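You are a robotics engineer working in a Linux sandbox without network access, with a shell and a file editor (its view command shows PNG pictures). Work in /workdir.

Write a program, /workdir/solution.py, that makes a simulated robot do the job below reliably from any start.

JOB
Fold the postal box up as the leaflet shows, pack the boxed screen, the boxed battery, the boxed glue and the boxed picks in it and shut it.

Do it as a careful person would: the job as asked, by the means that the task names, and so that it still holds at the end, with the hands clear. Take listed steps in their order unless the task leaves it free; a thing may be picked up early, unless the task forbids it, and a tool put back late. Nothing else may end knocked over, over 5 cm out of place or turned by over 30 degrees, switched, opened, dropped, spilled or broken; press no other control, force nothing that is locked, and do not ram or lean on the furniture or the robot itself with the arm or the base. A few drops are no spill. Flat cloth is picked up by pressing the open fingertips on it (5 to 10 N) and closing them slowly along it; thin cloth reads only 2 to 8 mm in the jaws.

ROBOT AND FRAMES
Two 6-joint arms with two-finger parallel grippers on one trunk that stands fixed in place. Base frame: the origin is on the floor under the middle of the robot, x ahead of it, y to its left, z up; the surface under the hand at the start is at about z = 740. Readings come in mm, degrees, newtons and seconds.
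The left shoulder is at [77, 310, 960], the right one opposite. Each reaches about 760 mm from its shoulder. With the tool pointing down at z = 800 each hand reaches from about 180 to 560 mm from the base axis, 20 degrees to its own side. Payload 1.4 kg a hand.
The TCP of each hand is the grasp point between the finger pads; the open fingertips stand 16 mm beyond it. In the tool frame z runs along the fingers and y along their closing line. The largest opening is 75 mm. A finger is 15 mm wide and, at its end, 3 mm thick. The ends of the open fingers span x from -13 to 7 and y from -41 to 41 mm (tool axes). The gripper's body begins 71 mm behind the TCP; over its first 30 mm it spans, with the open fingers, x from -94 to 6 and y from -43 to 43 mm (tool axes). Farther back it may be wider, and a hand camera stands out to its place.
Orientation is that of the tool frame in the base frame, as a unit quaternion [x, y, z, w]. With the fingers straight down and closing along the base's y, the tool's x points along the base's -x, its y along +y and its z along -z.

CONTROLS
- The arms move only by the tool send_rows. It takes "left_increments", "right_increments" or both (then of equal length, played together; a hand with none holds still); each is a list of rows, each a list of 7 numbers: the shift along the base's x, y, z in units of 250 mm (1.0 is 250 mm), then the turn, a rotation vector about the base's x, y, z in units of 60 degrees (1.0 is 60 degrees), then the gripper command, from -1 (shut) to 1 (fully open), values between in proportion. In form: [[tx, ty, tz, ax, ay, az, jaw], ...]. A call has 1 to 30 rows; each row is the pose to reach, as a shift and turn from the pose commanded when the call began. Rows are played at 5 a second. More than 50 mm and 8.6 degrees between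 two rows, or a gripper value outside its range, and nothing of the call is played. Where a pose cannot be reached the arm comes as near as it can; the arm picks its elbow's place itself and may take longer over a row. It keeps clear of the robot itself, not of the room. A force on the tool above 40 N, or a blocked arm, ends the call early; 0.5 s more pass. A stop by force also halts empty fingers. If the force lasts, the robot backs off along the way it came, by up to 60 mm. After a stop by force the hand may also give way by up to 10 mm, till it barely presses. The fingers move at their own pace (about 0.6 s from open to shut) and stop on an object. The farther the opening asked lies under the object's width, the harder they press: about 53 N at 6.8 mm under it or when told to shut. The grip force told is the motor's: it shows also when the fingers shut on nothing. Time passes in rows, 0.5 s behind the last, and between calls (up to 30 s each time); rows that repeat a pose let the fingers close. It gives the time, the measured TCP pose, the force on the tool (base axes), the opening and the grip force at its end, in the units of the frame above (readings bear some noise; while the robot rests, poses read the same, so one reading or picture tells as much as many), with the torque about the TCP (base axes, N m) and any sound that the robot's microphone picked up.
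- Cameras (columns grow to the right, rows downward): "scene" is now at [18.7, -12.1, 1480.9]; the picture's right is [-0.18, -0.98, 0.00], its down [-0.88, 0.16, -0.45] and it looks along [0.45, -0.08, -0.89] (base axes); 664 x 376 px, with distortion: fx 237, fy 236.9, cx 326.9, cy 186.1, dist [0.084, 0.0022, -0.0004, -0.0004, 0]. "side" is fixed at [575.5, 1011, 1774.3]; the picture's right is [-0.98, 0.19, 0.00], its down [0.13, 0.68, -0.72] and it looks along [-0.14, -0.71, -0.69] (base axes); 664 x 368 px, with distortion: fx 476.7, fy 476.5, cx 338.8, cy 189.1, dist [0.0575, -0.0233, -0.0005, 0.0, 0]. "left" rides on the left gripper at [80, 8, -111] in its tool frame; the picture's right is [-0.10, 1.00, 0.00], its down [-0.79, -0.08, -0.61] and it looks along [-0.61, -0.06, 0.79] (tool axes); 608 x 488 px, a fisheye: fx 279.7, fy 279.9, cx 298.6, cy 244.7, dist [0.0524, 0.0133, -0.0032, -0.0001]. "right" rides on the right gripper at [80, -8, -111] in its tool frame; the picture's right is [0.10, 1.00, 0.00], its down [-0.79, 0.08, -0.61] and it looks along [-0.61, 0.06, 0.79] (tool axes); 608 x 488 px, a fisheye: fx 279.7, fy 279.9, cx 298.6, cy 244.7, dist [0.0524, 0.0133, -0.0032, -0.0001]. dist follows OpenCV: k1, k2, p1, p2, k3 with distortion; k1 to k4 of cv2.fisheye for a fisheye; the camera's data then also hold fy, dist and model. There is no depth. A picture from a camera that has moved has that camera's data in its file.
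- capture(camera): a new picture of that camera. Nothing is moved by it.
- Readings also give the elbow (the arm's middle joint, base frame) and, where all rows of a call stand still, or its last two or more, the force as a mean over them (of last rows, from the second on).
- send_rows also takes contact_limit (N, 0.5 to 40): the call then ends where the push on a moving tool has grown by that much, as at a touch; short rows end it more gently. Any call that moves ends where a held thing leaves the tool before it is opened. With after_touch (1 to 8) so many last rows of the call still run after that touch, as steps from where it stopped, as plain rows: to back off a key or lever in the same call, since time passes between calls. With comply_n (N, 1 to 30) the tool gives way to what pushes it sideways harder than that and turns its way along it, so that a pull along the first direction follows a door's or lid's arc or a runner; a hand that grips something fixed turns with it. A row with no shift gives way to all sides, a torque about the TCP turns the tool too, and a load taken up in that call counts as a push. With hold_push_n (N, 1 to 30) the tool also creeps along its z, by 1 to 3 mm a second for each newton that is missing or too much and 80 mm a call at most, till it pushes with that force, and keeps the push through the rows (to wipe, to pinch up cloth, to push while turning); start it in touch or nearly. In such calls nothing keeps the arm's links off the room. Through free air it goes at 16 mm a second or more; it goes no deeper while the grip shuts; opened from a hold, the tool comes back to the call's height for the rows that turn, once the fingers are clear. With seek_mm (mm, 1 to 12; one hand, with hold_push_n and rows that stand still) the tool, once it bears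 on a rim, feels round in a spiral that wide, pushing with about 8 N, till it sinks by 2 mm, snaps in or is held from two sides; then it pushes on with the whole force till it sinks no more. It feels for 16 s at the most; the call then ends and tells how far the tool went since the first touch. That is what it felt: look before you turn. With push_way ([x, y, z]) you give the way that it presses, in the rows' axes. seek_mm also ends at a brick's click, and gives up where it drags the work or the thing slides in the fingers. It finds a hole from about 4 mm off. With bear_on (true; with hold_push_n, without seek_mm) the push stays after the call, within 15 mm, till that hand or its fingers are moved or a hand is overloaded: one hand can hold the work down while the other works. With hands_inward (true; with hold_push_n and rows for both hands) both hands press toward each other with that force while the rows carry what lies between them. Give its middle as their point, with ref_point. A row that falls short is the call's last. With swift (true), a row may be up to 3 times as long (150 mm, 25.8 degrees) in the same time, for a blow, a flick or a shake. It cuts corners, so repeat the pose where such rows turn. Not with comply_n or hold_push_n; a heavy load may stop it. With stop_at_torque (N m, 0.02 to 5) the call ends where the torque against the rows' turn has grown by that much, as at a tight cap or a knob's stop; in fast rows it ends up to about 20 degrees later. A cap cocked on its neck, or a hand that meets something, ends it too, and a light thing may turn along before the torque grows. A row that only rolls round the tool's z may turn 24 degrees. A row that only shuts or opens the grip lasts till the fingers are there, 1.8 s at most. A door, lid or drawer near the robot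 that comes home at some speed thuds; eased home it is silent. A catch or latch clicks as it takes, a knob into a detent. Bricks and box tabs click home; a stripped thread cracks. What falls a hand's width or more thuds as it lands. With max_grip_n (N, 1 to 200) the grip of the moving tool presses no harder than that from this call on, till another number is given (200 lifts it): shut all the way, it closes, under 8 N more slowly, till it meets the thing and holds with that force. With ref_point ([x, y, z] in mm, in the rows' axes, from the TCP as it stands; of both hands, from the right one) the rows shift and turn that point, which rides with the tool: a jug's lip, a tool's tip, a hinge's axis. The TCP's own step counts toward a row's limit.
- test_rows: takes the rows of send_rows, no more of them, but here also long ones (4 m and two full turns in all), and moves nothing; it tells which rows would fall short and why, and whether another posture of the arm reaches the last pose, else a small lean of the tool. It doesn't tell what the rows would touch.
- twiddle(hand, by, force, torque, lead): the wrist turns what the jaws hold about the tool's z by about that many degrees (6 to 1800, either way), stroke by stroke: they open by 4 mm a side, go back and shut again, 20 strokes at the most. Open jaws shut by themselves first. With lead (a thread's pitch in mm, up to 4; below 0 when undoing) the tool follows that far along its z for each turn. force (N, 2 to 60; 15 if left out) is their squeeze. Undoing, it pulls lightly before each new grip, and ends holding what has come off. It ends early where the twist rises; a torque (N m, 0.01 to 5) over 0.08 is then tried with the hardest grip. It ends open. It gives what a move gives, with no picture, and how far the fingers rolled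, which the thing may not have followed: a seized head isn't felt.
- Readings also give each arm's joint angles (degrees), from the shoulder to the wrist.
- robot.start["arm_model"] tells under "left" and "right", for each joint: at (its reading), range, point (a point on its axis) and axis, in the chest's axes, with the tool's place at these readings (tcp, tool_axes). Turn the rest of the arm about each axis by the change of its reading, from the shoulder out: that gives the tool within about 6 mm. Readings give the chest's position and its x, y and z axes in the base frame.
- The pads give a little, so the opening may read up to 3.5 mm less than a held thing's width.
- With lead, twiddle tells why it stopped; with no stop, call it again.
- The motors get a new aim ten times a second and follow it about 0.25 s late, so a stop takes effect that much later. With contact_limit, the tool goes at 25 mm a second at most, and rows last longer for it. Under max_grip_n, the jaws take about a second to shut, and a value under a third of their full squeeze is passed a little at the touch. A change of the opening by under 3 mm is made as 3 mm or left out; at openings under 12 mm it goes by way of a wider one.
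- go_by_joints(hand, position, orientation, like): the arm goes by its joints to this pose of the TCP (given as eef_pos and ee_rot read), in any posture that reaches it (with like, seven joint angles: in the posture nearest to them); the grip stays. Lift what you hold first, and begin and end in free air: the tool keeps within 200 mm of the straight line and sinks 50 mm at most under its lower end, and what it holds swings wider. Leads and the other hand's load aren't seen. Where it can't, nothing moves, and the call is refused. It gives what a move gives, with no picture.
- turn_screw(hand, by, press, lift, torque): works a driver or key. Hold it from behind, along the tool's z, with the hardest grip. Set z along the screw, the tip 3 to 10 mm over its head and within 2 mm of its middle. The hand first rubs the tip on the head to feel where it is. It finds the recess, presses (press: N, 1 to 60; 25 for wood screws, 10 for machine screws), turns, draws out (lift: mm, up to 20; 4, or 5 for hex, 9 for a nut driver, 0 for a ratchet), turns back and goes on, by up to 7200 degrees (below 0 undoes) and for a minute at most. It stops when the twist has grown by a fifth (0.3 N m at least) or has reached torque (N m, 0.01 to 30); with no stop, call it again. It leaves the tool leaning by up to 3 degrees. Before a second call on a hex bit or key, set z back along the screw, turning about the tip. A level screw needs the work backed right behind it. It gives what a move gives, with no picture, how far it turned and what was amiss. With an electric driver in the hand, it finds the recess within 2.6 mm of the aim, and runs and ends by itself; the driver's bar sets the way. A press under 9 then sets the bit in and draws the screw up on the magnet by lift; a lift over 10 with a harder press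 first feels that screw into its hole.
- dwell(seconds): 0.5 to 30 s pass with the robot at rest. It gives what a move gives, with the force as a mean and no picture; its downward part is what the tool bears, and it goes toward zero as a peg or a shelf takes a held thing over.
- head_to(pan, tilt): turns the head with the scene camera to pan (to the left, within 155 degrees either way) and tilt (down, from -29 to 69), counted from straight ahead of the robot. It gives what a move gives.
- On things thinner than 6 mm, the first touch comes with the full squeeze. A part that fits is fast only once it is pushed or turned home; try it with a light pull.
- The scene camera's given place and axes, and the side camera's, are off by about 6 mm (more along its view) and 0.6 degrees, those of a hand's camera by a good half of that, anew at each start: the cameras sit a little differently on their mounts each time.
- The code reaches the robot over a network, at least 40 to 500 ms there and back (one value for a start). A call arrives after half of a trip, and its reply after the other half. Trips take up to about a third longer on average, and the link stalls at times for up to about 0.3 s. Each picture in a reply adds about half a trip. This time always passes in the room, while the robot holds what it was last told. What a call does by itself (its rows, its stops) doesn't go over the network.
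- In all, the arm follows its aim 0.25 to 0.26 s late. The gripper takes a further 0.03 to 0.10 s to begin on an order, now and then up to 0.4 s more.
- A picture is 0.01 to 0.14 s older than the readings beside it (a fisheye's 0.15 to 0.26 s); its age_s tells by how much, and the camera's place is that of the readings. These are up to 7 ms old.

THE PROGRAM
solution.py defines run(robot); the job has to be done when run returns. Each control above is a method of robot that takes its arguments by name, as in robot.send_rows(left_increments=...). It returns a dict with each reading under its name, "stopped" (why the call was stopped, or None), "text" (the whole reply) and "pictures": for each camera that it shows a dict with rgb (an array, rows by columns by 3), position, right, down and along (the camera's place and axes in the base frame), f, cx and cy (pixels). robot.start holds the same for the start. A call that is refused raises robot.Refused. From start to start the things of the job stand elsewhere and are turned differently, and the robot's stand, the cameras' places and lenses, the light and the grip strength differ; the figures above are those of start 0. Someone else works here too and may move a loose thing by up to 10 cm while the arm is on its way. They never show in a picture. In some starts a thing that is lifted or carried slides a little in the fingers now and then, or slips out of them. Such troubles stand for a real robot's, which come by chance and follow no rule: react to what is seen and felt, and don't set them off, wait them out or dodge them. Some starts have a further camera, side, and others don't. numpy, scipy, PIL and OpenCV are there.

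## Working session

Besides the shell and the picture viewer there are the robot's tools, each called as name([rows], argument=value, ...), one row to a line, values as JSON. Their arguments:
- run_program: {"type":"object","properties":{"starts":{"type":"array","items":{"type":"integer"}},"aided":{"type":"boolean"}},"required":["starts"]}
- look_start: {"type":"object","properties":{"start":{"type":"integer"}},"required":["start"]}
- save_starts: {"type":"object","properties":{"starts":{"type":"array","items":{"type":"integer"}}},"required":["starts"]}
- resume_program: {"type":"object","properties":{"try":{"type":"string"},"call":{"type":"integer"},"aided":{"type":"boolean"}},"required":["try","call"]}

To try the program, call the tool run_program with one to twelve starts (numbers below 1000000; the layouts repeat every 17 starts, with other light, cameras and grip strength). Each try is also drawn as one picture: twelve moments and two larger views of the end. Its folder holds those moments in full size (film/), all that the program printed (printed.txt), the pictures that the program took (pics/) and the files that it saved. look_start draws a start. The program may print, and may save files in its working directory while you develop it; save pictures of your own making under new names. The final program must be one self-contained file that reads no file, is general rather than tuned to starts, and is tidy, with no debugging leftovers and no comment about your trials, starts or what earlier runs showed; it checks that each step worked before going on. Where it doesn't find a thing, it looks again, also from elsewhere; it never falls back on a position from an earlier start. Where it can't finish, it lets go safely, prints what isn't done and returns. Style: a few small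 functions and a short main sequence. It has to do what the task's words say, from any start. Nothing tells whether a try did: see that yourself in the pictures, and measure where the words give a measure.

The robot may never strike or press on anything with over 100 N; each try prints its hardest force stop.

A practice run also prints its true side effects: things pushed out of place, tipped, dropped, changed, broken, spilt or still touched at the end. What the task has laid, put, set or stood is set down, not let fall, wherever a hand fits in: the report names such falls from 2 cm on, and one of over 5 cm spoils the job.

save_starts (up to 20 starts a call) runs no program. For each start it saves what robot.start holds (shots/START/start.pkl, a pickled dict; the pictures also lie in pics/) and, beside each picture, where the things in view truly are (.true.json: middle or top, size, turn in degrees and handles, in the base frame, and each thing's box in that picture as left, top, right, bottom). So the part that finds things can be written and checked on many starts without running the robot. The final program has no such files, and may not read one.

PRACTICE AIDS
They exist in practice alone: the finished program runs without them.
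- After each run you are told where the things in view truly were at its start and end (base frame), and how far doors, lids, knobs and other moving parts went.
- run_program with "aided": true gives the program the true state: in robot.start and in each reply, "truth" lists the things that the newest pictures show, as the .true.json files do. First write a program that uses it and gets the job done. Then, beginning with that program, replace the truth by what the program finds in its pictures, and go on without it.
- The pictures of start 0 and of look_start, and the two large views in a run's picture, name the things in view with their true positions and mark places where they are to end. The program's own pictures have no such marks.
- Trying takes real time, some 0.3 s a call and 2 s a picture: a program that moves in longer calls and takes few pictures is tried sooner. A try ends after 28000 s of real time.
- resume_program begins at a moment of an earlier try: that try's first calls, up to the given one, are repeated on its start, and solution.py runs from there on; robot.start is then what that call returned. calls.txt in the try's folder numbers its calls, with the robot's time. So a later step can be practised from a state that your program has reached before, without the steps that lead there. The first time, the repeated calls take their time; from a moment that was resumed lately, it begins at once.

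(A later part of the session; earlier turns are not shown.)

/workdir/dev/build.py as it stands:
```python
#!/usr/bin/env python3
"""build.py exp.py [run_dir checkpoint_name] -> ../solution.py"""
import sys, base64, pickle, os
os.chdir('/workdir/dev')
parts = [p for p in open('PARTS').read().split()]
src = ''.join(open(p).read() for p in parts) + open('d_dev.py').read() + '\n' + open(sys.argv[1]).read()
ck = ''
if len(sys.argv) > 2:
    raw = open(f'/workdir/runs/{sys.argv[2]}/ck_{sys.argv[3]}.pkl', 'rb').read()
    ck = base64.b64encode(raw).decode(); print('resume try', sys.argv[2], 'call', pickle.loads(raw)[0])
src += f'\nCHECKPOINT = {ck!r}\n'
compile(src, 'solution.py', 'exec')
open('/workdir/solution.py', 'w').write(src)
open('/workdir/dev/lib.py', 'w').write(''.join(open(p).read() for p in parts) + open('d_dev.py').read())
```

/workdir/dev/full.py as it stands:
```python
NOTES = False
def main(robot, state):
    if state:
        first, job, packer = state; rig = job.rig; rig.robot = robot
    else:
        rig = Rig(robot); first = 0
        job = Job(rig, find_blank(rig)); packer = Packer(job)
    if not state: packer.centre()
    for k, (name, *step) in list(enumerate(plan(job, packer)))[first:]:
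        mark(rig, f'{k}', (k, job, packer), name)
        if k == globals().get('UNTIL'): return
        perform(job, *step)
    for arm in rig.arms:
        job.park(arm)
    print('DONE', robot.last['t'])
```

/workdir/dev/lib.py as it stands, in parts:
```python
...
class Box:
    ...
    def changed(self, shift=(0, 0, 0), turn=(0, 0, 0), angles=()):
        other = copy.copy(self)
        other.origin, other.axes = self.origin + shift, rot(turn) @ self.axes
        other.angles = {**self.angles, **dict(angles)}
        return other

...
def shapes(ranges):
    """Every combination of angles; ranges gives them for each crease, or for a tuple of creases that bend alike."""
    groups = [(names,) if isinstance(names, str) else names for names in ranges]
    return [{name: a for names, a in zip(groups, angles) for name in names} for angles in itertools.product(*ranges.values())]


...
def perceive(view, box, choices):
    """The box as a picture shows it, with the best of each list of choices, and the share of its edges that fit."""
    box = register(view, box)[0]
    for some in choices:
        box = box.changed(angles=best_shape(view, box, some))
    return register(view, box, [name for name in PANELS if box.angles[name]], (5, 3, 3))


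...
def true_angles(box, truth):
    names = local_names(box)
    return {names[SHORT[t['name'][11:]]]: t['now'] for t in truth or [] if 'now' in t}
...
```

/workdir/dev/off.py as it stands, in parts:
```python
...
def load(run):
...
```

```bash
cd /workdir/dev; cat lg sm d_dev.py; W=260 ./lg 059_start10 | sed -n 1,200p | cut -c1-260 | tail -95
```

```text
#!/bin/bash
cd /workdir/runs; d=${1:-$(ls -dt * | head -1)}; echo $d; grep -v 'the force on the tool changed by' $d/log.txt | grep -v '^blank\|^ \[\|^    [~^]\|^Traceback\|in run$\|main(tap' | cut -c1-${W:-220}
#!/bin/bash
# calls per step, halts, slips
cd /workdir/runs; for d in ${1}_*; do echo -n "$d: "; grep '== ' $d/log.txt | sed 's/\[\([0-9]*\)\] == \([0-9]*\).*/\2 \1/' | awk '{if(NR>1) printf "%s:%d ", k, $2-n; k=$1; n=$2} END {print k": @"n}'; grep 'HALT\|slipped\|^DONE\|^<run\|Error' $d/log.txt | uniq -c | cut -c1-${W:-170} | head -${N:-6}; done


# ================================================================ development harness
import sys, pickle, base64, traceback, time
np.set_printoptions(precision=1, suppress=True, linewidth=220)
SHORT = {'back wall': 'B', 'lid': 'L', 'right lid wing': 'Wr', 'left lid wing': 'Wl', 'right back ear': 'EBr', 'left back ear': 'EBl', 'lid flap': 'FL',
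         'right side': 'Sr', 'left side': 'Sl', 'front wall': 'F', 'right front ear': 'EFr', 'left front ear': 'EFl', 'wall top': 'T', 'inner wall': 'I'}

class Tap:
    """Counts and logs the calls."""
    def __init__(self, robot, n=0):
        self.r, self.n, self.start, self.Refused = robot, n, robot.start, robot.Refused
        self.views = []; self.truth = None; self.last = robot.start
    def __getattr__(self, name):
        def call(**kw):
            rep = getattr(self.r, name)(**kw); self.n += 1
            if name == 'capture': self.truth = rep.get('truth')
            elif name != 'test_rows':
                self.last = rep
                if rep.get('stopped'): print(f'   [{self.n}] stopped:', rep['stopped'][:40] if 'as was asked' in rep['stopped'] else rep['stopped'][:250])
                for k in rep:
                    if k not in self.start and k not in ('truth', 'taken') and 'joints allow' not in k and 'mean force' not in k: print(f'   [{self.n}]', k, str(rep[k])[:250])
            return rep
        return call

def truth_line(truth):
    if not truth: return ''
    a = {SHORT[t['name'][11:]]: t['now'] for t in truth if 'now' in t}
    b = [f"box {t['centre']} {t['yaw']:.0f} t{t['tilt']:.0f}" for t in truth if t['name'] == 'postal box']
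    return ' '.join(b) + ' ' + ' '.join(f'{k}={a[k]:.0f}' for k in sorted(a) if abs(a[k]) > 0.6)

_look = Rig.look
def look(self, arm=None):
    v = _look(self, arm)
    if isinstance(self.robot, Tap):
        ok, buf = cv2.imencode('.png', v.rgb)
        self.robot.views.append(dict(n=self.robot.n, hand=arm.hand if arm else None, png=buf.tobytes(), data={k: x for k, x in v.data.items() if k != 'rgb'},
                                 place=v.place, axes=v.axes, truth=self.robot.truth, read=self.robot.last and {k: x for k, x in self.robot.last.items() if k not in ('pictures', 'truth', 'text')},
                                 errors=[a.errors for a in self.arms] + [self.scene_errors]))
    return v
Rig.look = look

def snap(rig, tag, *arms, side=False):
    """Pictures for the log, with the truth."""
    seen = {}
    if side:
        try: rig.robot.capture(camera='side'); seen.update({t['name']: t for t in rig.robot.truth or []})
        except rig.robot.Refused: pass
    for a in arms or [None]:
        rig.look(a); seen.update({t['name']: t for t in rig.robot.truth or []})
    print(f'[{rig.robot.n}] {tag}:', truth_line(list(seen.values())))
    return seen

def mark(rig, name, state, text=''):
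    robot = rig.robot; rig.robot = None
    open(f'ck_{name}.pkl', 'wb').write(pickle.dumps((robot.n, freeze(state))))
    rig.robot = robot
    print(f'[{robot.n}] == {name} {text}', flush=True)

def freeze(o, memo=None):
    memo = {} if memo is None else memo
    if id(o) in memo: return memo[id(o)]
    if type(o).__name__ in ('Rig', 'Arm', 'Chain', 'Job', 'Box', 'Packer'):
        d = memo[id(o)] = {'__cls__': type(o).__name__}
        d.update({k: freeze(v, memo) for k, v in o.__dict__.items()}); return d
    if type(o).__name__ == 'View': return None
    if type(o).__name__ == 'Step': return {'__step__': tuple(o)}
    if type(o).__name__ == 'Item': return '@' + o.name
    if isinstance(o, (list, tuple)): return type(o)(freeze(v, memo) for v in o)
    if isinstance(o, dict): return {freeze(k): freeze(v, memo) for k, v in o.items()}
    return o

def thaw(o, memo=None):
    memo = {} if memo is None else memo
    if id(o) in memo: return memo[id(o)]
    if isinstance(o, dict) and '__step__' in o: return Step(*o['__step__'])
    if isinstance(o, dict) and '__cls__' in o:
        x = memo[id(o)] = object.__new__(globals()[o['__cls__']])
        x.__dict__.update({k: thaw(v, memo) for k, v in o.items() if k != '__cls__'}); return x
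    if isinstance(o, str) and o[:1] == '@': return next(i for i in ITEMS if i.name == o[1:])
    if isinstance(o, (list, tuple)): return type(o)(thaw(v, memo) for v in o)
    if isinstance(o, dict): return {thaw(k): thaw(v, memo) for k, v in o.items()}
    return o

def run(robot):
    old = sys.stdout; sys.stdout = open('log.txt', 'w')
    n, state = (0, None) if not CHECKPOINT else pickle.loads(base64.b64decode(CHECKPOINT))
    tap = Tap(robot, n)
    try:
        main(tap, thaw(state))
    except Exception:
        traceback.print_exc(file=sys.stdout)
    finally:
        sys.stdout.close(); sys.stdout = old
        pickle.dump(tap.views, open('views.pkl', 'wb'))

def _box(lo, hi, n=(5, 5, 3)):
    return np.stack(np.meshgrid(*[np.linspace(a, b, k) for a, b, k in zip(lo, hi, n)]), -1).reshape(-1, 3)
def hand_cloud(opening):
    f = [(x, s * (opening / 2 + t), -d) for d, t, x0 in ((0, 1.5, -5), (20, 6, -22), (40, 16, -39), (62, 28, -57)) for x in (x0, (x0 + 6) / 2, 6) for s in (-1, 1)]
    f = np.array(f, float); f[:, 1] = f[:, 1].clip(-55, 55)
    return np.vstack([f, _box((-94, -50, -117), (6, 50, -87), (7, 7, 3)), _box((-79, -35, -215), (-9, 35, -117), (4, 4, 6)), _box((68, -22, -148), (105, 22, -112), (3, 3, 3)), _box((6, -8, -130), (70, 8, -115), (4, 2, 2))])
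def arm_cloud(arm, p, R, opening):
    """p, R: motor TCP pose."""
    q = arm.chain.inverse(p, R)
    if q is None: return p[None], -99
    pts = arm.chain.forward(q)[2]
    fore = pts[2] + np.linspace(0.3, 1, 6)[:, None] * (pts[3] - pts[2])
    fore = (fore[:, None] + 35 * np.vstack([np.eye(3), -np.eye(3)])).reshape(-1, 3)
    return np.vstack([hand_cloud(opening) @ R.T + p + R @ TIP, fore]), np.minimum(q - arm.chain.limits[:, 0], arm.chain.limits[:, 1] - q).min()
_play = Rig.play
def play(self, tracks, options):
    from scipy.spatial import cKDTree
    worst = [999, 999, 999]
    n = len(next(iter(tracks.values())))
    for k in sorted({*range(0, n, 2), n - 1}):
        cl = []
        for a in self.arms:
            c, m = arm_cloud(a, *(a.motor_pose(*tracks[a][k][:2]) if a in tracks else a.aim), a.opening); cl.append(c)
            if a in tracks:
                d = np.maximum(c - [150, 999, 855], [0, -999, 770] - c).clip(0)
                worst[1], worst[2] = min(worst[1], np.linalg.norm(d, axis=1).min()), min(worst[2], m)
        worst[0] = min(worst[0], cKDTree(cl[0]).query(cl[1])[0].min())
    if worst[0] < 35 or worst[1] < 20 or worst[2] < 2.5: print(f'   [{self.robot.n + 1}] TIGHT hands {worst[0]:.0f} platform {worst[1]:.0f} joints {worst[2]:.0f}')
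    return _play(self, tracks, options)
Rig.play = play


def local_names(box):
    n, f = ('r', 'l') if box.side > 0 else ('l', 'r')
    d = {'B': 'back', 'L': 'lid', 'FL': 'flap', 'F': 'front', 'T': 'top', 'I': 'inner'}
    for k, name in (('S', 'side'), ('EF', 'front ear'), ('EB', 'back ear'), ('W', 'wing')):
        d[k + n], d[k + f] = 'near ' + name, 'far ' + name
    return d
def true_angles(box, truth):
    names = local_names(box)
    return {names[SHORT[t['name'][11:]]]: t['now'] for t in truth or [] if 'now' in t}
def abbr(n): return ''.join(w[0] for w in n.split()).upper() if ' ' in n else n
def true_box(truth):
    return ' '.join(f"{t['centre'][0]:.0f},{t['centre'][1]:.0f},{t['centre'][2]:.0f} {t['yaw']:.0f} t{t['tilt']:.0f}" for t in truth or [] if t['name'] == 'postal box')
def report(job, view, box, share, choices=()):
    t = true_angles(box, job.rig.robot.truth)
    job.rig.robot.views[-1].update(prior=freeze(job.box), choices=choices, white=getattr(view.arm, 'white', None))
    asked = {n for c in choices for n in c[0]}
    print(f'[{job.rig.robot.n}] look {view.arm.hand[0] if view.arm else 'S'} {box.origin[:2]} {box.turn:.1f} q{share:.2f} | {true_box(job.rig.robot.truth)} |',
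          ' '.join(f"{abbr(n)} {a:.0f}/{t[n]:.0f}" if n in t else f'{abbr(n)} {a:.0f}' for n, a in box.angles.items() if n in asked or abs(a - t.get(n, a)) > 7))
NOTES = True
def note(job, arm, text, cams=None):
    t = {}; last = job.rig.robot.last
    if not NOTES: return log(f'  . [{job.rig.robot.n}] {text}: tip {job.tip(arm)} F {job.box.axes.T @ arm.force} w {arm.width:.1f}')
    for a in cams or [arm]:
        job.rig.look(a); t.update(true_angles(job.box, job.rig.robot.truth))
    print(f'[{job.rig.robot.n}] {text}: tip {job.tip(arm)} F {job.box.axes.T @ arm.force} w {arm.width:.1f} g {last[arm.hand + "_finger_force"]:.0f} | {true_box(job.rig.robot.truth)} |',
          ' '.join(f'{abbr(n)} {a:.0f}' for n, a in t.items() if abs(a) > 0.6))

def log(*a): print(*a, flush=True)
def report_item(packer, tag, item, miss, spot):
    t = [t for t in packer.rig.robot.truth or [] if t['name'] == 'boxed ' + item.name]
    if spot is None and tag == 'scan': return
    print(f'[{packer.rig.robot.n}] {tag} {item.name} miss {miss:.1f} {spot} |', t and f"{t[0]['centre']} {wrap(2 * (t[0]['yaw'] + 90)) / 2} t{t[0]['tilt']}")
  . [275] pushed: tip [-16.4 -80.3   8.1] F [-1.1 -1.5 15.7] w 9.1
  . [276] opened: tip [-14.2 -78.3  68.4] F [ 0.5  0.6 -1.2] w 30.0
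  . [278] ridge: tip [-16.6 -77.6  46. ] F [ 1.7 -0.4 31. ] w 0.0
  . [279] off: tip [-14.8 -76.1  64.2] F [ 0.4  1.2 -1.6] w 0.0
[284] look l [390.4  31.7] -0.4 q1.04 | 393,32,742 180 t0 | front 88/89 top 94/95 inner 85/84
[284] == 6 raise the back wall
[286] look l [391.1  30.6] -0.4 q0.88 | 393,32,742 180 t0 | back 0 lid 0/-0
[289] look r [391.3  31.9] -0.5 q0.93 | 393,32,742 180 t0 | 
  . [291] landed: tip [ -2.6 304.9  -0.2] F [-1.4 -0.7 26.1] w 55.3
  . [292] closed: tip [ -2.2 304.   -0.3] F [-1.1 -0.2 26.3] w 46.5
  . [293] roll 19 w 46.5: tip [ -1.6 300.5   7.6] F [-1.8 -0.5 27.3] w 45.2
  . [295] landed: tip [ -2.1 306.5   0.3] F [-0.4  2.7 27.4] w 52.4
  . [296] closed: tip [ -1.7 304.2   0.4] F [-1.3  0.2 27.2] w 45.8
  . [297] roll 33 w 45.8: tip [  2.2 300.2  13. ] F [-0.1  0.2 25.6] w 38.6
[301] look r [390.7  30.8] -0.4 q0.92 | 393,29,742 180 t0 | flap 17/19
  . [306] under: tip [-19.7 301.7  24.9] F [1.  6.7 7.6] w 59.9
  . [307] lifted 25: tip [-20.5 245.  162.4] F [-0.4  0.5 -0.7] w 60.0
  . [308] lifted 50: tip [-20.6 166.3 226.2] F [0.5 1.3 0.5] w 60.0
  . [309] lifted 91: tip [-22.1   8.1 248.3] F [-1.9  0.8 -0.2] w 60.0
[314] look l [392.   27.9] -0.4 q0.93 | 393,29,741 180 t0 | back 33 lid 8/9
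[314] == 7 lay the lid back
[316] look l [390.9  27. ] -0.5 q0.95 | 393,29,741 180 t0 | back 33 lid 8/9
[325] look l [391.4  27.1] -0.3 q0.93 | 393,29,741 180 t0 | back 6 lid 0/4
[325] == 8 fold the far wing
[328] look r [392.3  27.8] -0.2 q0.96 | 393,29,741 180 t0 | FW 0/0
  . [330] landed: tip [111.2 222.   -1. ] F [-3.6  0.5 26.5] w 58.5
  . [331] closed: tip [111.9 223.   -1.8] F [ 2.2 -0.4 24. ] w 42.2
  . [332] roll 19 w 42.2: tip [104.3 222.    4.8] F [ 2.   0.2 24.9] w 40.9
  . [334] landed: tip [113.2 222.4  -0.9] F [ 1.3 -0.3 25.4] w 47.9
  . [335] closed: tip [111.2 220.9  -0.8] F [ 1.8 -0.  24.1] w 42.9
  . [336] roll 33 w 42.9: tip [101.  222.    8.2] F [ 3.7 -1.1 20.6] w 36.5
[340] look r [392.2  28.7] -0.9 q0.94 | 392,29,741 179 t0 | FW 15/15
  . [346] pushed: tip [ 30.7 221.6  18.2] F [ 2.  -0.3  3.6] w 74.9
[352] look r [391.9  28.2] -0.9 q0.94 | 392,29,741 179 t0 | FW 85/86
[352] == 9 fold the near wing
[354] look r [391.7  28.8] -0.9 q0.93 | 392,29,741 179 t0 | NW 0/0
  . [356] landed: tip [-117.7  222.9    1.6] F [-1.8 -0.4 18.9] w 58.1
  . [357] closed: tip [-115.5  222.4    1.4] F [ 0.1 -0.3 16.7] w 50.9
  . [358] roll 19 w 50.9: tip [-109.4  222.6   10.1] F [-0.1 -0.5 27.2] w 48.3
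  . [360] landed: tip [-119.9  222.3    2. ] F [-1.9  0.6 22.7] w 57.2
  . [361] closed: tip [-116.3  222.5    1.8] F [-0.7  0.4 20.6] w 48.1
  . [362] roll 33 w 48.1: tip [-107.4  221.9   12.7] F [ 0.3  0.4 26.2] w 40.5
[366] look r [392.7  26.9] -1.1 q0.96 | 392,29,741 179 t0 | NW 22/22
  . [372] pushed: tip [-30.4 219.2  20.8] F [-2.   0.7  3.5] w 75.0
[378] look r [391.4  28.1] -1.0 q0.94 | 392,29,741 179 t0 | NW 84/84
[378] == 10 fold the flap
[380] look r [390.8  28.6] -1.1 q0.87 | 392,29,741 179 t0 | flap 23/20
  . [382] landed: tip [  1.3 302.6   0.3] F [-1.4 -2.8 25.9] w 58.3
  . [383] closed: tip [  1.1 301.1   0.2] F [-1.   0.  24.2] w 39.5
  . [384] roll 19 w 39.5: tip [  0.7 297.7   6.9] F [-0.6  0.1 27.8] w 37.8
  . [386] landed: tip [  1.8 303.8   1.4] F [-0.2  2.5 23.1] w 45.8
  . [387] closed: tip [  2.5 301.4   1.3] F [-0.6 -0.2 23.7] w 39.1
  . [388] roll 33 w 39.1: tip [  3.3 296.9  11.2] F [-0.3 -0.9 29.4] w 35.1
[392] look r [391.9  29.7] -1.5 q0.90 | 392,29,741 179 t0 | flap 23/24
  . [397] pushed: tip [  6.2 240.4  39.6] F [ 0.6  3.8 -0.5] w 75.0
[403] look r [390.   30.2] -1.1 q0.90 | 392,29,741 179 t0 | flap 50/50
[403] == 11 lift the lid
[406] look l [390.8  28.1] -1.1 q0.90 | 392,29,741 179 t0 | back 9 lid 0/4
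[409] look r [390.8  29.2] -1.3 q0.94 | 392,29,741 179 t0 | 
  . [416] lid up: tip [-20.   10.5 209.9] F [-1.1  0.7  0.2] w 75.0
[421] look l [390.2  28.1] -1.2 q0.88 | 392,29,741 179 t0 | back 13 lid 15/25 flap 56/48
[424] look r [389.9  28.8] -1.4 q0.87 | 392,29,741 179 t0 | 
  . [431] lid up: tip [-21.1  11.5 211.4] F [-1.1  0.8  0.7] w 75.0
[436] look l [390.3  27.6] -1.3 q0.77 | 392,29,741 179 t0 | back 25 lid 0/34
[439] look r [389.4  29.3] -1.2 q0.67 | 392,29,741 179 t0 | back 24/5 lid 0/34
  . [446] lid up: tip [-20.5  10.1 210.4] F [-1.5  0.5  0.3] w 75.0
[451] look l [389.3  26.5] -1.2 q0.79 | 391,27,741 179 t0 | back 16 lid 13/34
[454] look r [388.6  28. ] -1.1 q0.74 | 391,27,741 179 t0 | back 14/5 lid 19/34
  . [461] lid up: tip [-20.    9.4 209.9] F [-1.3  1.2 -0.4] w 75.0
[466] look l [388.7  25.7] -1.2 q0.80 | 391,27,741 179 t0 | back 16 lid 14/34
[469] look r [389.7  27.1] -1.3 q0.67 | 391,27,741 179 t0 | back 13/5 lid 18/34
  . [476] lid up: tip [-21.1  12.  210.7] F [-0.5  0.8  0.1] w 75.0
[481] look l [389.6  26.4] -1.1 q0.81 | 391,27,741 179 t0 | back 17 lid 14/34
[481] == 12 pack the boxed screen
[483] close screen miss 0.6 [367.  360.7 740.  180. ] | [368.0, 361.0, 749.0] 0.0 t0
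[486] grip screen w 57.8 err [ 1.2 -0.1  0.6] lean 0.0
[488] look l [389.9  23.9] -1.2 q0.68 | 391,27,741 179 t0 | back 16/5 flap 60/51 NS 99/89
[488] held at [409.8 -12.5 826.8] screen miss 0.7 [409.9 -12.7 819.8 178.1] | [410.0, -12.0, 827.0] -2.0 t3
[491] put screen w 57.8 err [-0.4  0.1  1.5] [-2.2  0.9  4.9]
[493] close screen miss 0.4 [412.2 -13.6 743.  179.1] | [411.0, -14.0, 752.0] -1.0 t0
[493] == 13 pack the boxed battery
[495] close battery miss 1.1 [698.4 410.2 740.  171.9] | [707.0, 414.0, 749.0] -9.0 t0
[498] slide left way [-154.3  -38.6] lag [5.2 4.2 2.4] F [4.5 0.6 7. ]
[499] slide left way [-154.3  -38.6] lag [5.2 3.6 2.4] F [-1.3 -0.8  4.4]
[500] slide left way [-154.3  -38.6] lag [3.9 1.7 2.6] F [-1.7 -1.2  4.5]
[503] close battery miss 0.8 [551.5 371.8 740.  170.9] | [553.0, 373.0, 749.0] -9.0 t0
[506] grip battery w 51.5 err [ 0.2 -0.4  0.9] lean 12.0
[508] look l [387.8  26.6] -1.1 q0.80 | 391,27,741 179 t0 | back 13/5 flap 60/51
[508] held at [437.5  47.4 828. ] battery miss 1.8 [432.   49.7 821.  178. ] | [439.0, 47.0, 826.0] -2.0 t1
[511] put battery w 51.5 err [-2.  -0.9  2.3] [-1.6  0.3  5.3]
[513] close battery miss 0.4 [444.1  49.1 743.  178.5] | [442.0, 50.0, 752.0] -1.0 t0
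[513] == 14 pack the boxed glue
[517] close glue miss 0.4 [ 350.1 -433.9  740.     0.7] | [350.0, -434.0, 750.0] 0.0 t0
[520] grip glue w 23.4 err [0.3 0.8 0.9] lean 0.0
[522] look r [391.1  23.9] -0.9 q0.87 | 391,27,741 179 t0 | 
```

```bash
cd /workdir/dev; for s in 0 5 10 12; do W=260 ./lg 059_start$s | grep -n 'BE\|== [367] \|== 11\|back [0-9]' | cut -c1-200 | head -24; echo; done
```

```text
19:[65] look l [395.   25.5] -0.4 q0.97 | 397,22,742 180 t0 | FS 0/0 FFE 0 FBE 0
26:[77] look l [397.7  27. ] -0.2 q0.97 | 398,22,742 179 t0 | FS 16/19 FFE 0/0 FBE 0
28:[89] look l [396.4  28. ] -0.1 q0.93 | 397,23,742 180 t0 | FS 84/84 FFE -37/-36 FBE -37
30:[91] look l [396.4  27.8] -0.1 q0.94 | 397,23,742 180 t0 | NS 0/0 NFE 0 NBE 0
37:[103] look l [390.6  30.2] 0.6 q0.94 | 392,24,742 -180 t0 | NS 16/19 NFE 0 NBE 0
39:[115] look l [391.4  30.5] 0.3 q0.88 | 392,26,741 180 t0 | NS 84/84 NFE -39/-38 NBE -39
50:[137] == 3 turn the back ears in
51:[140] look r [389.  30.] 0.2 q0.91 | 392,27,742 180 t0 | NBE -39/-38 FBE -37/-36
59:[160] look r [389.1  29.4] 0.3 q0.91 | 392,26,742 180 t0 | NBE 84/84 FBE 82/82
87:[212] == 6 raise the back wall
88:[214] look l [395.6  34.8] 0.9 q0.98 | 398,32,742 -180 t0 | back 0 lid 0/0
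101:[242] look l [396.3  32.7] 0.9 q0.98 | 398,29,741 -180 t0 | back 33 lid 6/5
102:[242] == 7 lay the lid back
103:[244] look l [395.2  32.1] 0.8 q0.98 | 398,29,741 -180 t0 | back 33 lid 6/5
104:[253] look l [395.2  31.3] 0.9 q0.98 | 398,28,741 -180 t0 | back 4 lid 0/2
138:[331] == 11 lift the lid
139:[334] look l [395.1  27.3] 0.5 q0.96 | 398,23,741 180 t0 | back 6 lid 0/2
142:[349] look l [395.1  26.3] 0.3 q0.97 | 398,23,741 180 t0 | back 37 lid 6/6
173:[416] look l [394.8  27.6] 0.4 q0.96 | 398,23,741 180 t0 | back 35 lid 8/6 flap 52/50
176:[432] look l [398.8  24.3] 0.9 q0.86 | 398,21,741 -179 t0 | back 88 lid 94/95 flap 85/83

23:[77] look l [394.1  24.9] -0.6 q0.99 | 389,33,742 -179 t0 | FS 0/0 FFE 0/0 FBE 0
30:[89] look l [395.7  26.1] -0.5 q0.99 | 390,32,742 -179 t0 | FS 6/2 FFE 0 FBE 0
32:[101] look l [389.2  29.9] 1.9 q0.98 | 384,37,742 -177 t0 | FS 79/80 FFE -12/-11 FBE -11
34:[113] look l [389.2  31. ] 2.0 q0.94 | 384,38,742 -177 t0 | FS 90/91 FFE -42/-41 FBE -41
36:[115] look l [390.3  31.4] 2.1 q0.96 | 384,38,742 -177 t0 | NS 0/0 NFE 0 NBE 0
43:[127] look l [389.5  30.8] 2.0 q0.95 | 383,38,742 -177 t0 | NS 18/23 NFE 0 NBE 0
45:[139] look l [389.3  30.8] 1.8 q0.91 | 384,38,742 -177 t0 | NS 84/84 NFE -39/-38 NBE -40
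56:[161] == 3 turn the back ears in
57:[164] look r [389.6  30.7] 1.9 q0.89 | 383,40,742 -177 t0 | NBE -32/-38 FBE -41/-41
65:[184] look r [389.6  30.2] 1.9 q0.90 | 383,39,742 -177 t0 | NBE 84/84 FBE 83/84
95:[239] == 6 raise the back wall
96:[241] look l [387.3  33.3] 2.2 q0.98 | 382,41,741 -177 t0 | back 0 lid 0/0
102:[254] look l [391.   29.5] 0.0 q0.95 | 385,38,741 -179 t0 | back 0 lid 0/-0
115:[282] look l [391.   28.3] -0.2 q0.94 | 386,36,741 -179 t0 | back 34 lid 2/-0
116:[282] == 7 lay the lid back
117:[284] look l [390.   27.8] -0.2 q0.93 | 386,36,741 -179 t0 | back 35 lid 0/-0
118:[293] look l [390.9  28.1] -0.2 q0.93 | 386,36,741 -179 t0 | back 4 lid 0/-0
152:[371] == 11 lift the lid
153:[374] look l [385.6  25.2] -0.2 q0.98 | 381,33,741 -179 t0 | back 5 lid 0/-0
164:[398] look l [391.   28.8] -0.9 q0.96 | 386,36,741 -180 t0 | back 1 lid 0/-0
167:[413] look l [390.8  28.4] -0.9 q0.96 | 385,36,741 -180 t0 | back 38 lid 5/5

31:[100] look l [400.   25.6] -1.1 q0.98 | 401,25,742 179 t0 | FS 0/0 FFE 0 FBE 0
36:[112] look l [396.3  26.9] -0.7 q0.99 | 398,27,742 180 t0 | FS 0/0 FFE 0 FBE 0
43:[124] look l [398.7  28.2] -0.8 q0.99 | 400,27,741 179 t0 | FS 15/15 FFE 0/0 FBE 0
45:[136] look l [398.5  29.1] -0.7 q0.93 | 399,28,742 180 t0 | FS 82/82 FFE -22/-22 FBE -22
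47:[147] look l [398.7  29.5] -0.7 q0.90 | 399,28,742 180 t0 | FS 91/92 FFE -42/-40 FBE -42
49:[149] look l [398.6  29.1] -0.7 q0.89 | 399,28,742 180 t0 | NS 0/0 NFE 0 NBE 0
56:[161] look l [398.9  29.8] -0.5 q0.91 | 399,28,742 180 t0 | NS 19/22 NFE 0 NBE 0
58:[173] look l [399.1  29.9] -0.8 q0.82 | 399,29,742 179 t0 | NS 85/84 NFE -39/-38 NBE -40
68:[195] == 3 turn the back ears in
69:[198] look r [400.6  27.6] -0.8 q0.82 | 399,30,742 179 t0 | NBE -57/-38 FBE -41/-40
75:[212] look r [392.4  27. ] -0.6 q0.78 | 392,29,742 179 t0 | NBE -56/-38 FBE -41/-40
83:[232] look r [392.7  26.3] -0.6 q0.86 | 392,28,742 179 t0 | NBE 84/84 FBE 83/82
111:[284] == 6 raise the back wall
112:[286] look l [391.1  30.6] -0.4 q0.88 | 393,32,742 180 t0 | back 0 lid 0/-0
125:[314] look l [392.   27.9] -0.4 q0.93 | 393,29,741 180 t0 | back 33 lid 8/9
126:[314] == 7 lay the lid back
127:[316] look l [390.9  27. ] -0.5 q0.95 | 393,29,741 180 t0 | back 33 lid 8/9
128:[325] look l [391.4  27.1] -0.3 q0.93 | 393,29,741 180 t0 | back 6 lid 0/4
162:[403] == 11 lift the lid
163:[406] look l [390.8  28.1] -1.1 q0.90 | 392,29,741 179 t0 | back 9 lid 0/4
166:[421] look l [390.2  28.1] -1.2 q0.88 | 392,29,741 179 t0 | back 13 lid 15/25 flap 56/48
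169:[436] look l [390.3  27.6] -1.3 q0.77 | 392,29,741 179 t0 | back 25 lid 0/34
170:[439] look r [389.4  29.3] -1.2 q0.67 | 392,29,741 179 t0 | back 24/5 lid 0/34
172:[451] look l [389.3  26.5] -1.2 q0.79 | 391,27,741 179 t0 | back 16 lid 13/34

26:[86] look r [393.8 -27.1] 1.6 q0.99 | 388,-28,742 1 t0 | FS 0/0 FFE 0 FBE 0
33:[98] look r [397.5 -28.8] 1.9 q1.01 | 390,-29,742 2 t0 | FS 17/18 FFE 0/0 FBE 0
35:[110] look r [397.  -29.2] 1.6 q0.97 | 390,-29,742 1 t0 | FS 81/82 FFE -20/-19 FBE -20
37:[122] look r [396.2 -29.5] 1.6 q0.96 | 389,-30,742 1 t0 | FS 91/91 FFE -42/-41 FBE -41
39:[124] look r [396.8 -29.9] 1.5 q0.93 | 389,-30,742 1 t0 | NS 0/0 NFE 0 NBE 0
46:[136] look r [394.  -30.4] 1.3 q0.96 | 387,-30,742 1 t0 | NS 16/18 NFE 0 NBE 0
48:[148] look r [395.  -30.3] 1.6 q0.86 | 388,-31,742 1 t0 | NS 84/84 NFE -39/-38 NBE -39
58:[170] == 3 turn the back ears in
59:[173] look l [394.7 -29.5] 1.4 q0.91 | 388,-32,742 1 t0 | NBE -39/-38 FBE -41/-41
66:[193] look l [394.6 -29.2] 1.4 q0.90 | 388,-31,741 1 t0 | NBE -37/-36 FBE 83/82
71:[207] look l [393.8 -28.2] 1.2 q0.90 | 388,-29,742 1 t0 | NBE -24/-24 FBE 83/82
76:[221] look l [394.  -27.8] 1.2 q0.88 | 388,-29,742 1 t0 | NBE 84/84 FBE 82/82
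104:[273] == 6 raise the back wall
105:[275] look r [393.7 -33.9] 1.4 q0.97 | 388,-34,742 1 t0 | back 0 lid 0/-0
118:[303] look r [395.1 -32.5] 1.3 q0.88 | 388,-32,741 1 t0 | back 34 lid 5/4
119:[303] == 7 lay the lid back
120:[305] look r [395.  -31.8] 1.3 q0.89 | 388,-32,741 1 t0 | back 37 lid 0/4
121:[314] look r [394.1 -30.7] 1.5 q0.97 | 388,-32,741 1 t0 | back 4 lid 0/1
155:[392] == 11 lift the lid
156:[395] look r [392.6 -33.3] 1.8 q0.93 | 387,-33,741 2 t0 | back 5 lid 0/1
159:[410] look r [393.3 -32.8] 1.9 q0.91 | 387,-33,741 2 t0 | back 37 lid 5/5
190:[467] look r [393.5 -33.6] 1.9 q0.86 | 387,-33,741 2 t0 | back 36 lid 7/5 flap 50/52
```

```bash
cd /workdir/dev; cat ../runs/060_start10/log.txt | cut -c1-250 | tail -30; cat vw.py; ls ../runs/060_start10 ../runs/060_start10/film
```

```text
[405] look r [388.3  30.3] -1.1 q0.90 | 392,29,741 179 t0 | 
[412] under: tip [-19.6 250.1  31.1] F [1.9 5.4 6.5] w 74.9 g 0 | 392,29,741 179 t0 | flap 50 lid 4 NS 90 inner 85 front 89 top 94 NFE 90 NBE 84 NW 84 back 6
[415] slope 20 want [-20.  238.6  81.4]: tip [-20.2 236.2  82.7] F [-0.8  0.7 -1. ] w 75.0 g 0 | 392,29,741 179 t0 | flap 50 NS 90 lid 9 inner 85 front 89 top 94 NFE 90 NBE 84 NW 84 back 11
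[418] slope 35 want [-20.  219.6 123.5]: tip [-19.9 218.5 124. ] F [ 0.2  1.3 -1.7] w 75.0 g 0 | 392,29,741 179 t0 | flap 50 NS 90 inner 86 lid 22 front 89 top 93 NFE 90 NBE 84 NW 84 back 14
[421] slope 50 want [-20.  189.2 163. ]: tip [-20.1 187.9 162.5] F [-0.2  0.7 -0.9] w 75.0 g 0 | 392,29,741 179 t0 | flap 50 NS 90 inner 90 front 89 top 90 NFE 90 NBE 84 lid 36 back 18 NW 84
[424] slope 65 want [-20.  150.3 192.7]: tip [-20.8 149.1 191.6] F [ 0.   1.2 -0.9] w 75.0 g 0 | 392,29,741 179 t0 | flap 50 NS 90 inner 90 front 89 top 89 NFE 90 NBE 84 back 23 lid 50 NW 84
[427] slope 80 want [-20.  105.1 211.2]: tip [-21.  102.7 212.2] F [-0.7  1.   0.6] w 74.9 g 0 | 392,29,741 179 t0 | flap 50 NS 90 inner 90 front 89 top 89 NFE 90 NBE 84 back 30 lid 58 FFE 90
[430] slope 95 want [-20.   56.6 217.5]: tip [-21.8  55.5 220.7] F [-1.7  0.9 -0.2] w 75.0 g 0 | 392,29,741 179 t0 | flap 50 NS 90 inner 90 front 89 top 89 NFE 90 NBE 86 back 49 lid 53 FFE 90
[433] slope 110 want [-20.   10.7 211. ]: tip [-22.   10.8 211.5] F [-1.9  1.   0. ] w 75.0 g 0 | 392,29,741 179 t0 | flap 50 NS 90 inner 90 front 89 top 89 NFE 90 NBE 87 back 59 lid 58 NW 84
#!/usr/bin/env python3
"""vw.py run cols scale [crop x0,y0,x1,y1|-] n1 n2 ... : pictures by call number (ranges a-b)"""
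import sys, pickle, cv2, numpy as np, os, glob
run = sys.argv[1]
if run == '.': run = os.path.basename(max(glob.glob('/workdir/runs/*'), key=os.path.getmtime))
cols, sc, crop = int(sys.argv[2]), float(sys.argv[3]), sys.argv[4]
V = pickle.load(open(f'/workdir/runs/{run}/views.pkl', 'rb')); ims = []
for a in sys.argv[5:]:
    only = None
    if a[0] in 'slr': only, a = a[0], a[1:]
    lo, hi = (list(map(int, a.split('-'))) * 2)[:2]
    for e in V:
        if lo <= e['n'] <= hi and (not only or (e['hand'] or 's')[0] == only):
            im = cv2.imdecode(np.frombuffer(e['png'], np.uint8), 1)[:, :, ::-1]
            if crop != '-': x0, y0, x1, y1 = map(int, crop.split(',')); im = im[y0:y1, x0:x1]
            s = sc
            if crop == '-' and not e['hand']: im = im[40:290, 180:490]; s = sc * 1.95
            im = cv2.resize(np.ascontiguousarray(im), None, fx=s, fy=s, interpolation=cv2.INTER_CUBIC if s > 1 else cv2.INTER_AREA)
            cv2.putText(im, f"{e['n']} {e['hand'] or ''}", (4, 16), 0, 0.55, (0, 0, 255), 2); ims.append(im)
H = max(i.shape[0] for i in ims); W = max(i.shape[1] for i in ims)
m = np.zeros((H*((len(ims)+cols-1)//cols), W*cols, 3), np.uint8)
for k, i in enumerate(ims): m[(k//cols)*H:(k//cols)*H+i.shape[0], (k%cols)*W:(k%cols)*W+i.shape[1]] = i
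cv2.imwrite('/tmp/a.png', m); print(len(ims), m.shape)
../runs/060_start10:
calls.txt
film
film.png
log.txt
pics
printed.txt
solution.py
views.pkl

../runs/060_start10/film:
00_0s.png
01_58s.png
02_98s.png
03_161s.png
04_257s.png
05_369s.png
06_573s.png
07_750s.png
08_925s.png
09_1078s.png
10_1085s.png
11_1097s.png
```

```bash
cd /workdir/dev; cat off.py ed.py; python3 build.py full.py; cat > /tmp/t.py <<'E'
from off import *
import time
for run, ns in (('059_start10', (286, 314, 325, 406, 421, 436, 451, 481)), ('059_start0', (242, 334, 349, 416)), ('059_start12', (303, 410, 467)), ('059_start5', (282, 413))):
    V = load(run)
    for v in V:
        if v.n in ns and hasattr(v, 'prior'):
            t0 = time.time()
            box = v.prior
            if v.n > 400 or run == '059_start0' and v.n > 340: box = box.changed(angles=dict(back=37, lid=5))
            b, q = perceive(v, box, [shapes({'back': range(0, 49, 4), 'lid': range(0, 61, 5)})])
            t = true_angles(b, v.truth)
            print(run, v.n, f"{b.angles['back']:.0f}/{t.get('back')} {b.angles['lid']:.0f}/{t.get('lid')} q{q:.2f} {time.time()-t0:.1f}s")
E
PYTHONPATH=. python3 /tmp/t.py
```

```text
from lib import *
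import lib
def load(run):
    s = int(run.split('start')[1].split('_')[0]) % 17
    st = pickle.load(open(f'/workdir/shots/{s}/start.pkl', 'rb'))
    class R: start = st
    rig = Rig(R); out = []
    for e in pickle.load(open(f'/workdir/runs/{run}/views.pkl', 'rb')):
        if e['read']: rig.take(e['read'])
        rig.left.errors, rig.right.errors, rig.scene_errors = [np.r_[x, np.zeros(5)] if len(x) == 16 else x for x in e['errors']]
        pic = dict(e['data'], rgb=cv2.imdecode(np.frombuffer(e['png'], np.uint8), 1))
        v = View(pic, rig, getattr(rig, e['hand']) if e['hand'] else None); v.n = e['n']; v.truth = e['truth']; v.prior = thaw(e.get('prior')); v.choices = e.get('choices'); v.white = e.get('white')
        out.append(v)
    return rig, out
def tile(ims, cols, path='/tmp/a.png'):
    H = max(i.shape[0] for i in ims); W = max(i.shape[1] for i in ims)
    m = np.zeros((H*((len(ims)+cols-1)//cols), W*cols, 3), np.uint8)
    for k, i in enumerate(ims): m[(k//cols)*H:(k//cols)*H+i.shape[0], (k%cols)*W:(k%cols)*W+i.shape[1]] = i
    cv2.imwrite(path, m[:, :, ::-1])
def overlay(v, box, sc=1.0):
    im = cv2.resize(np.ascontiguousarray(v.rgb), None, fx=sc, fy=sc, interpolation=cv2.INTER_CUBIC)
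    P = box.placed(box.edges(v.place))[0]
    for u in v.project(P): cv2.circle(im, tuple(np.round(((u + .5) * sc - .5) * 16).astype(int).tolist()), 14, (255, 0, 0), -1, cv2.LINE_AA, 4)
    cv2.putText(im, str(v.n), (4, 16), 0, 0.55, (255, 0, 0), 2)
    return im
def sub(path, a, b):
    s = open(path).read(); assert s.count(a) == 1, (path, a, s.count(a)); open(path, 'w').write(s.replace(a, b))Traceback (most recent call last):
  File "/tmp/t.py", line 1, in <module>
    from off import *
  File "/workdir/dev/off.py", line 1, in <module>
    from lib import *
  File "/workdir/dev/lib.py", line 9, in <module>
    import cv2
ModuleNotFoundError: No module named 'cv2'
```

```bash
cd /workdir/dev; echo $PYTHONPATH; cat > py <<'E'
#!/bin/bash
cd /workdir/dev; PYTHONPATH=.:$PYTHONPATH exec python3 "$@"
E
chmod +x py; sed -i 's/V = load(run)/V = load(run)[1]/; s/hasattr(v, .prior.)/v.prior/' /tmp/t.py; ./py /tmp/t.py
```

```text
059_start10 286 0/None 0/-0.0 q0.88 2.3s
059_start10 314 33/None 9/9.4 q0.93 2.4s
059_start10 325 0/None 8/3.7 q0.93 2.5s
059_start10 406 9/None 0/4.1 q0.90 2.5s
059_start10 421 12/None 17/24.6 q0.88 2.3s
059_start10 436 3/None 36/33.8 q0.85 2.3s
059_start10 451 3/None 35/33.6 q0.87 2.5s
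059_start10 481 5/None 34/33.8 q0.87 2.5s
059_start0 242 37/None 0/4.8 q0.98 2.3s
059_start0 334 0/None 8/1.9 q0.93 2.4s
059_start0 349 41/None 0/5.8 q0.93 2.5s
059_start0 416 35/None 8/5.8 q0.97 2.4s
059_start12 303 34/None 6/3.8 q0.88 2.3s
059_start12 410 35/None 7/5.3 q0.91 2.4s
059_start12 467 41/None 0/5.2 q0.87 2.4s
059_start5 282 33/None 3/-0.0 q0.94 2.5s
059_start5 413 36/None 7/4.8 q0.97 2.4s
```

```bash
cd /workdir/dev; for s in 0 5 9 10 12; do echo "--- $s"; W=230 ./lg 059_start$s | grep -A3 'centre from' | grep -v '^--' | grep -v '== ' | sed 's/F \[[^]]*\]//g' | cut -c1-190 | head -32; done
```

```text
--- 0
centre from [355.  -15.1 159.7] off [38.  43.1 20.3] shifts [ 22.4  45.9 130.1  26.6]
[46] slide left way [23.6 41.2] lag [-2.9 -3.5  1.2]  right way [150.   53.8] lag [11.3  6.  -0.5] 
[47] slide left way [23.6 41.2] lag [-3.  -3.5  1.1]  right way [150.   53.8] lag [-0.4  2.2 -0.9] 
[48] slide left way [23.6 41.2] lag [-3.1 -3.6  1.4]  right way [150.   53.8] lag [-2.1  1.4 -1. ] 
centre from [394.   24.5 175.5] off [-1.   3.5  4.5] shifts [-4.5  3.6 19.6  2.7]
[57] slide left way [-6.9 -0.8] lag [ 3.9 -1.9  0.8]  right way [29.   1.2] lag [ 7.   1.4 -0.7] 
[58] slide left way [-6.9 -0.8] lag [ 3.5 -1.   0.7]  right way [29.   1.2] lag [ 0.6  1.5 -0.6] 
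[59] slide left way [-6.9 -0.8] lag [ 2.9 -1.1  0.5]  right way [29.   1.2] lag [-0.1  1.4 -0.5] 
--- 5
centre from [410.5  81.2 146.1] off [-17.5 -53.2  33.9] shifts [-42.6 -45.5 130.5 -98.4]
[58] slide left way [-57.  -86.4] lag [1.1 2.1 0.4]  right way [156.  -69.4] lag [-0.4  9.1  1.4] 
[59] slide left way [-57.  -86.4] lag [0.9 1.9 0.5]  right way [156.  -69.4] lag [-0.5  6.3  1.7] 
[60] slide left way [-57.  -86.4] lag [0.7 1.9 0.5]  right way [156.  -69.4] lag [-0.4  5.9  1.3] 
centre from [390.9  27.7 175.3] off [2.1 0.3 4.7] shifts [-1.6  0.5 24.1 -0.6]
[69] slide left way [-2.4 -5.2] lag [1.  2.1 0.1]  right way [33.9 -3.1] lag [0.4 5.6 0.7] 
[70] slide left way [-2.4 -5.2] lag [0.7 1.9 0.2]  right way [33.9 -3.1] lag [0.  4.2 0.8] 
[71] slide left way [-2.4 -5.2] lag [0.6 1.9 0.2]  right way [33.9 -3.1] lag [-0.1  3.1  0.5] 
centre from [387.3  33.3 182.2] off [ 5.7 -5.3 -2.2] shifts [ 7.5 -5.3 -4.6 -5.5]
[246] slide left way [13.  -6.5] lag [-10.3   5.    0.2]  right way [-7.9 -5.8] lag [3.6 0.1 1.6] 
[247] slide left way [13.  -6.5] lag [-9.5  4.7  0.2]  right way [-7.9 -5.8] lag [ 2.6 -0.1  1.2] 
[248] slide left way [13.  -6.5] lag [-8.8  4.3  0.6]  right way [-7.9 -5.8] lag [ 2.5 -0.   1.3] 
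centre from [385.6  25.2 179.8] off [7.4 2.8 0.2] shifts [7.2 2.8 8.1 2.8]
[379] slide left way [12.9  4.7] lag [-10.8   2.7   0.7]  right way [14.4  4.7] lag [-7.1  0.7  0.5] 
[380] slide left way [12.9  4.7] lag [-10.1   2.2   0.9]  right way [14.4  4.7] lag [-6.7  0.3  0.5] 
[381] slide left way [12.9  4.7] lag [-8.4  2.2  1.1]  right way [14.4  4.7] lag [-6.1  0.6  0.7] 
centre from [400.9  35.4 180.3] off [-7.9 -7.4 -0.3] shifts [-7.6 -7.4 -9.3 -7.4]
[390] slide left way [-13.4 -12.5] lag [2.5 5.1 0.4]  right way [-16.3 -12.5] lag [ 3.8 -1.3  0.9] 
[391] slide left way [-13.4 -12.5] lag [2.2 4.6 0.7]  right way [-16.3 -12.5] lag [ 4.  -1.   1.1] 
[392] slide left way [-13.4 -12.5] lag [2.1 4.4 0.7]  right way [-16.3 -12.5] lag [ 3.6 -0.4  0.8] 
--- 9
centre from [463.2  16.3  -1.1] off [-70.2 -44.3   1.1] shifts [-69.3 -44.3 -75.5 -44.3]
[69] slide right way [-79.6 -52.2] lag [4.4 4.7 2.4]  left way [-86.7 -52.1] lag [-14.6  -4.    1.1] 
[70] slide right way [-79.6 -52.2] lag [5.2 5.7 2. ]  left way [-86.7 -52.1] lag [-10.9  -2.8   1. ] 
[71] slide right way [-79.6 -52.2] lag [6.5 7.1 1.7]  left way [-86.7 -52.1] lag [5.8 0.4 0.7] 
centre from [385.3 -29.   -0.2] off [7.7 1.  0.2] shifts [7.8 1.  6.7 1. ]
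[80] slide right way [16.4  1.9] lag [-2.9  4.2  1.9]  left way [14.1  1.9] lag [-4.2 -2.8  0.6] 
[81] slide right way [16.4  1.9] lag [-2.5  3.1  1.7]  left way [14.1  1.9] lag [-3.8 -2.   1. ] 
[82] slide right way [16.4  1.9] lag [-2.1  2.6  1.6]  left way [14.1  1.9] lag [-3.6 -1.5  0.8] 
centre from [401.  -28.   -0.3] off [-8.  -0.   0.3] shifts [-7.8 -0.  -9.3 -0. ]
[91] slide right way [-16.7  -0.6] lag [6.1 3.6 1.6]  left way [-20.1  -0.6] lag [-1.1 -0.3  1. ] 
[92] slide right way [-16.7  -0.6] lag [5.3 3.6 1.4]  left way [-20.1  -0.6] lag [-0.9 -0.2  1. ] 
[93] slide right way [-16.7  -0.6] lag [4.2 3.  1.4]  left way [-20.1  -0.6] lag [-0.7 -0.2  1.2] 
centre from [385.2 -28.3  -0.4] off [7.8 0.3 0.4] shifts [8.1 0.3 5.8 0.3]
[102] slide right way [20.8  0.1] lag [-0.2  4.7  1.9]  left way [14.7  0. ] lag [-3.2 -2.3  1. ] 
[103] slide right way [20.8  0.1] lag [-0.6  4.4  1.6]  left way [14.7  0. ] lag [-3.  -2.1  0.9] 
[104] slide right way [20.8  0.1] lag [-0.3  3.9  1.6]  left way [14.7  0. ] lag [-2.9 -1.8  0.8] 
centre from [402.4 -28.9  -0.4] off [-9.4  0.9  0.4] shifts [ -9.    0.9 -11.3   1. ]
[113] slide right way [-20.9   1.3] lag [4.2 3.5 2.3]  left way [-26.1   1.3] lag [-5.7  0.1  1.4] 
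[114] slide right way [-20.9   1.3] lag [3.6 2.7 1.7]  left way [-26.1   1.3] lag [-4.2  0.1  1.3] 
[115] slide right way [-20.9   1.3] lag [4.  2.6 1.7]  left way [-26.1   1.3] lag [ 0.  -0.2  1.4] 
centre from [382.6 -26.9  -0. ] off [10.4 -1.1  0. ] shifts [10.5 -1.1 10.4 -1.1]
[124] slide right way [27.2 -2.8] lag [-1.7  5.1  1.7]  left way [26.9 -2.8] lag [-3.3 -2.9  0.9] 
[125] slide right way [27.2 -2.8] lag [-1.5  4.6  1.7]  left way [26.9 -2.8] lag [-3.  -2.5  0.8] 
[126] slide right way [27.2 -2.8] lag [-0.8  3.2  1.7]  left way [26.9 -2.8] lag [-2.9 -2.1  0.5] 
centre from [406.3 -29.3  -0.3] off [-13.3   1.3   0.3] shifts [-13.    1.3 -14.7   1.3]
[135] slide right way [-29.9   2.3] lag [3.1 3.1 1.8]  left way [-33.8   2.3] lag [-7.6  0.7  1.5] 
[136] slide right way [-29.9   2.3] lag [6.5 2.8 1.4]  left way [-33.8   2.3] lag [2.8 0.3 1.2] 
[137] slide right way [-29.9   2.3] lag [5.5 2.3 1.3]  left way [-33.8   2.3] lag [2.8 0.2 1.1] 
--- 10
centre from [480.8  70.2 164.4] off [-87.8 -42.2  15.6] shifts [-99.9 -40.5 -16.7 -51.9]
[81] slide left way [-115.4  -63.1] lag [-5.7 -0.8  1.3]  right way [-20.8 -74.2] lag [1.6 3.4 0.9] 
[82] slide left way [-115.4  -63.1] lag [-1.8  1.3  1. ]  right way [-20.8 -74.2] lag [2.1 4.  0.8] 
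[83] slide left way [-115.4  -63.1] lag [-1.   0.7  1.3]  right way [-20.8 -74.2] lag [2.  3.7 0.8] 
centre from [406.8  27.  175.4] off [-13.8   1.    4.6] shifts [-17.4   1.2   7.2   0.2]
[92] slide left way [-26.9  -5. ] lag [-4.1 -0.8  1.5]  right way [11.1 -4. ] lag [-1.9  4.4  0.6] 
[93] slide left way [-26.9  -5. ] lag [-2.9 -0.9  1.8]  right way [11.1 -4. ] lag [-3.1  4.5  0.6] 
[94] slide left way [-26.9  -5. ] lag [-2.4 -0.8  1.6]  right way [11.1 -4. ] lag [-2.8  3.4  0.7] 
centre from [400.   25.6 178.9] off [-7.   2.4  1.1] shifts [-7.9  2.5 -1.9  2.4]
[105] slide left way [-14.2   2.5] lag [-4.7 -1.   1.8]  right way [-3.5  2.7] lag [1.4 2.8 0.8] 
[106] slide left way [-14.2   2.5] lag [-2.8 -1.5  1.5]  right way [-3.5  2.7] lag [2.  2.3 0.7] 
[110] look l [395.4  25.9] -0.6 q0.91 | 398,27,742 180 t0 | 
centre from [400.6  27.6 179.2] off [-7.6  0.4  0.8] shifts [-8.2  0.4 -3.8  0.4]
[203] slide left way [-14.9  -0.6] lag [-0.6 -1.7  1.7]  right way [-6.9 -0.6] lag [5.2 2.2 0.7] 
[204] slide left way [-14.9  -0.6] lag [-0.5 -1.9  1.7]  right way [-6.9 -0.6] lag [3.1 1.9 0.3] 
[205] slide left way [-14.9  -0.6] lag [-1.1 -1.6  1.4]  right way [-6.9 -0.6] lag [3.  1.8 0.4] 
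--- 12
centre from [342.3 -43.4   9.4] off [50.7 15.4 -9.4] shifts [43.4 14.8 94.2 19. ]
[78] slide right way [49.5 17.8] lag [-4.4  2.1  0.9]  left way [108.2  12.4] lag [-1.5 -3.2  1.3] 
[79] slide right way [49.5 17.8] lag [-4.   1.6  0.9]  left way [108.2  12.4] lag [-1.6 -2.6  1.5] 
[80] slide right way [49.5 17.8] lag [-3.7  1.3  1. ]  left way [108.2  12.4] lag [-1.6 -1.8  1.3] 
```

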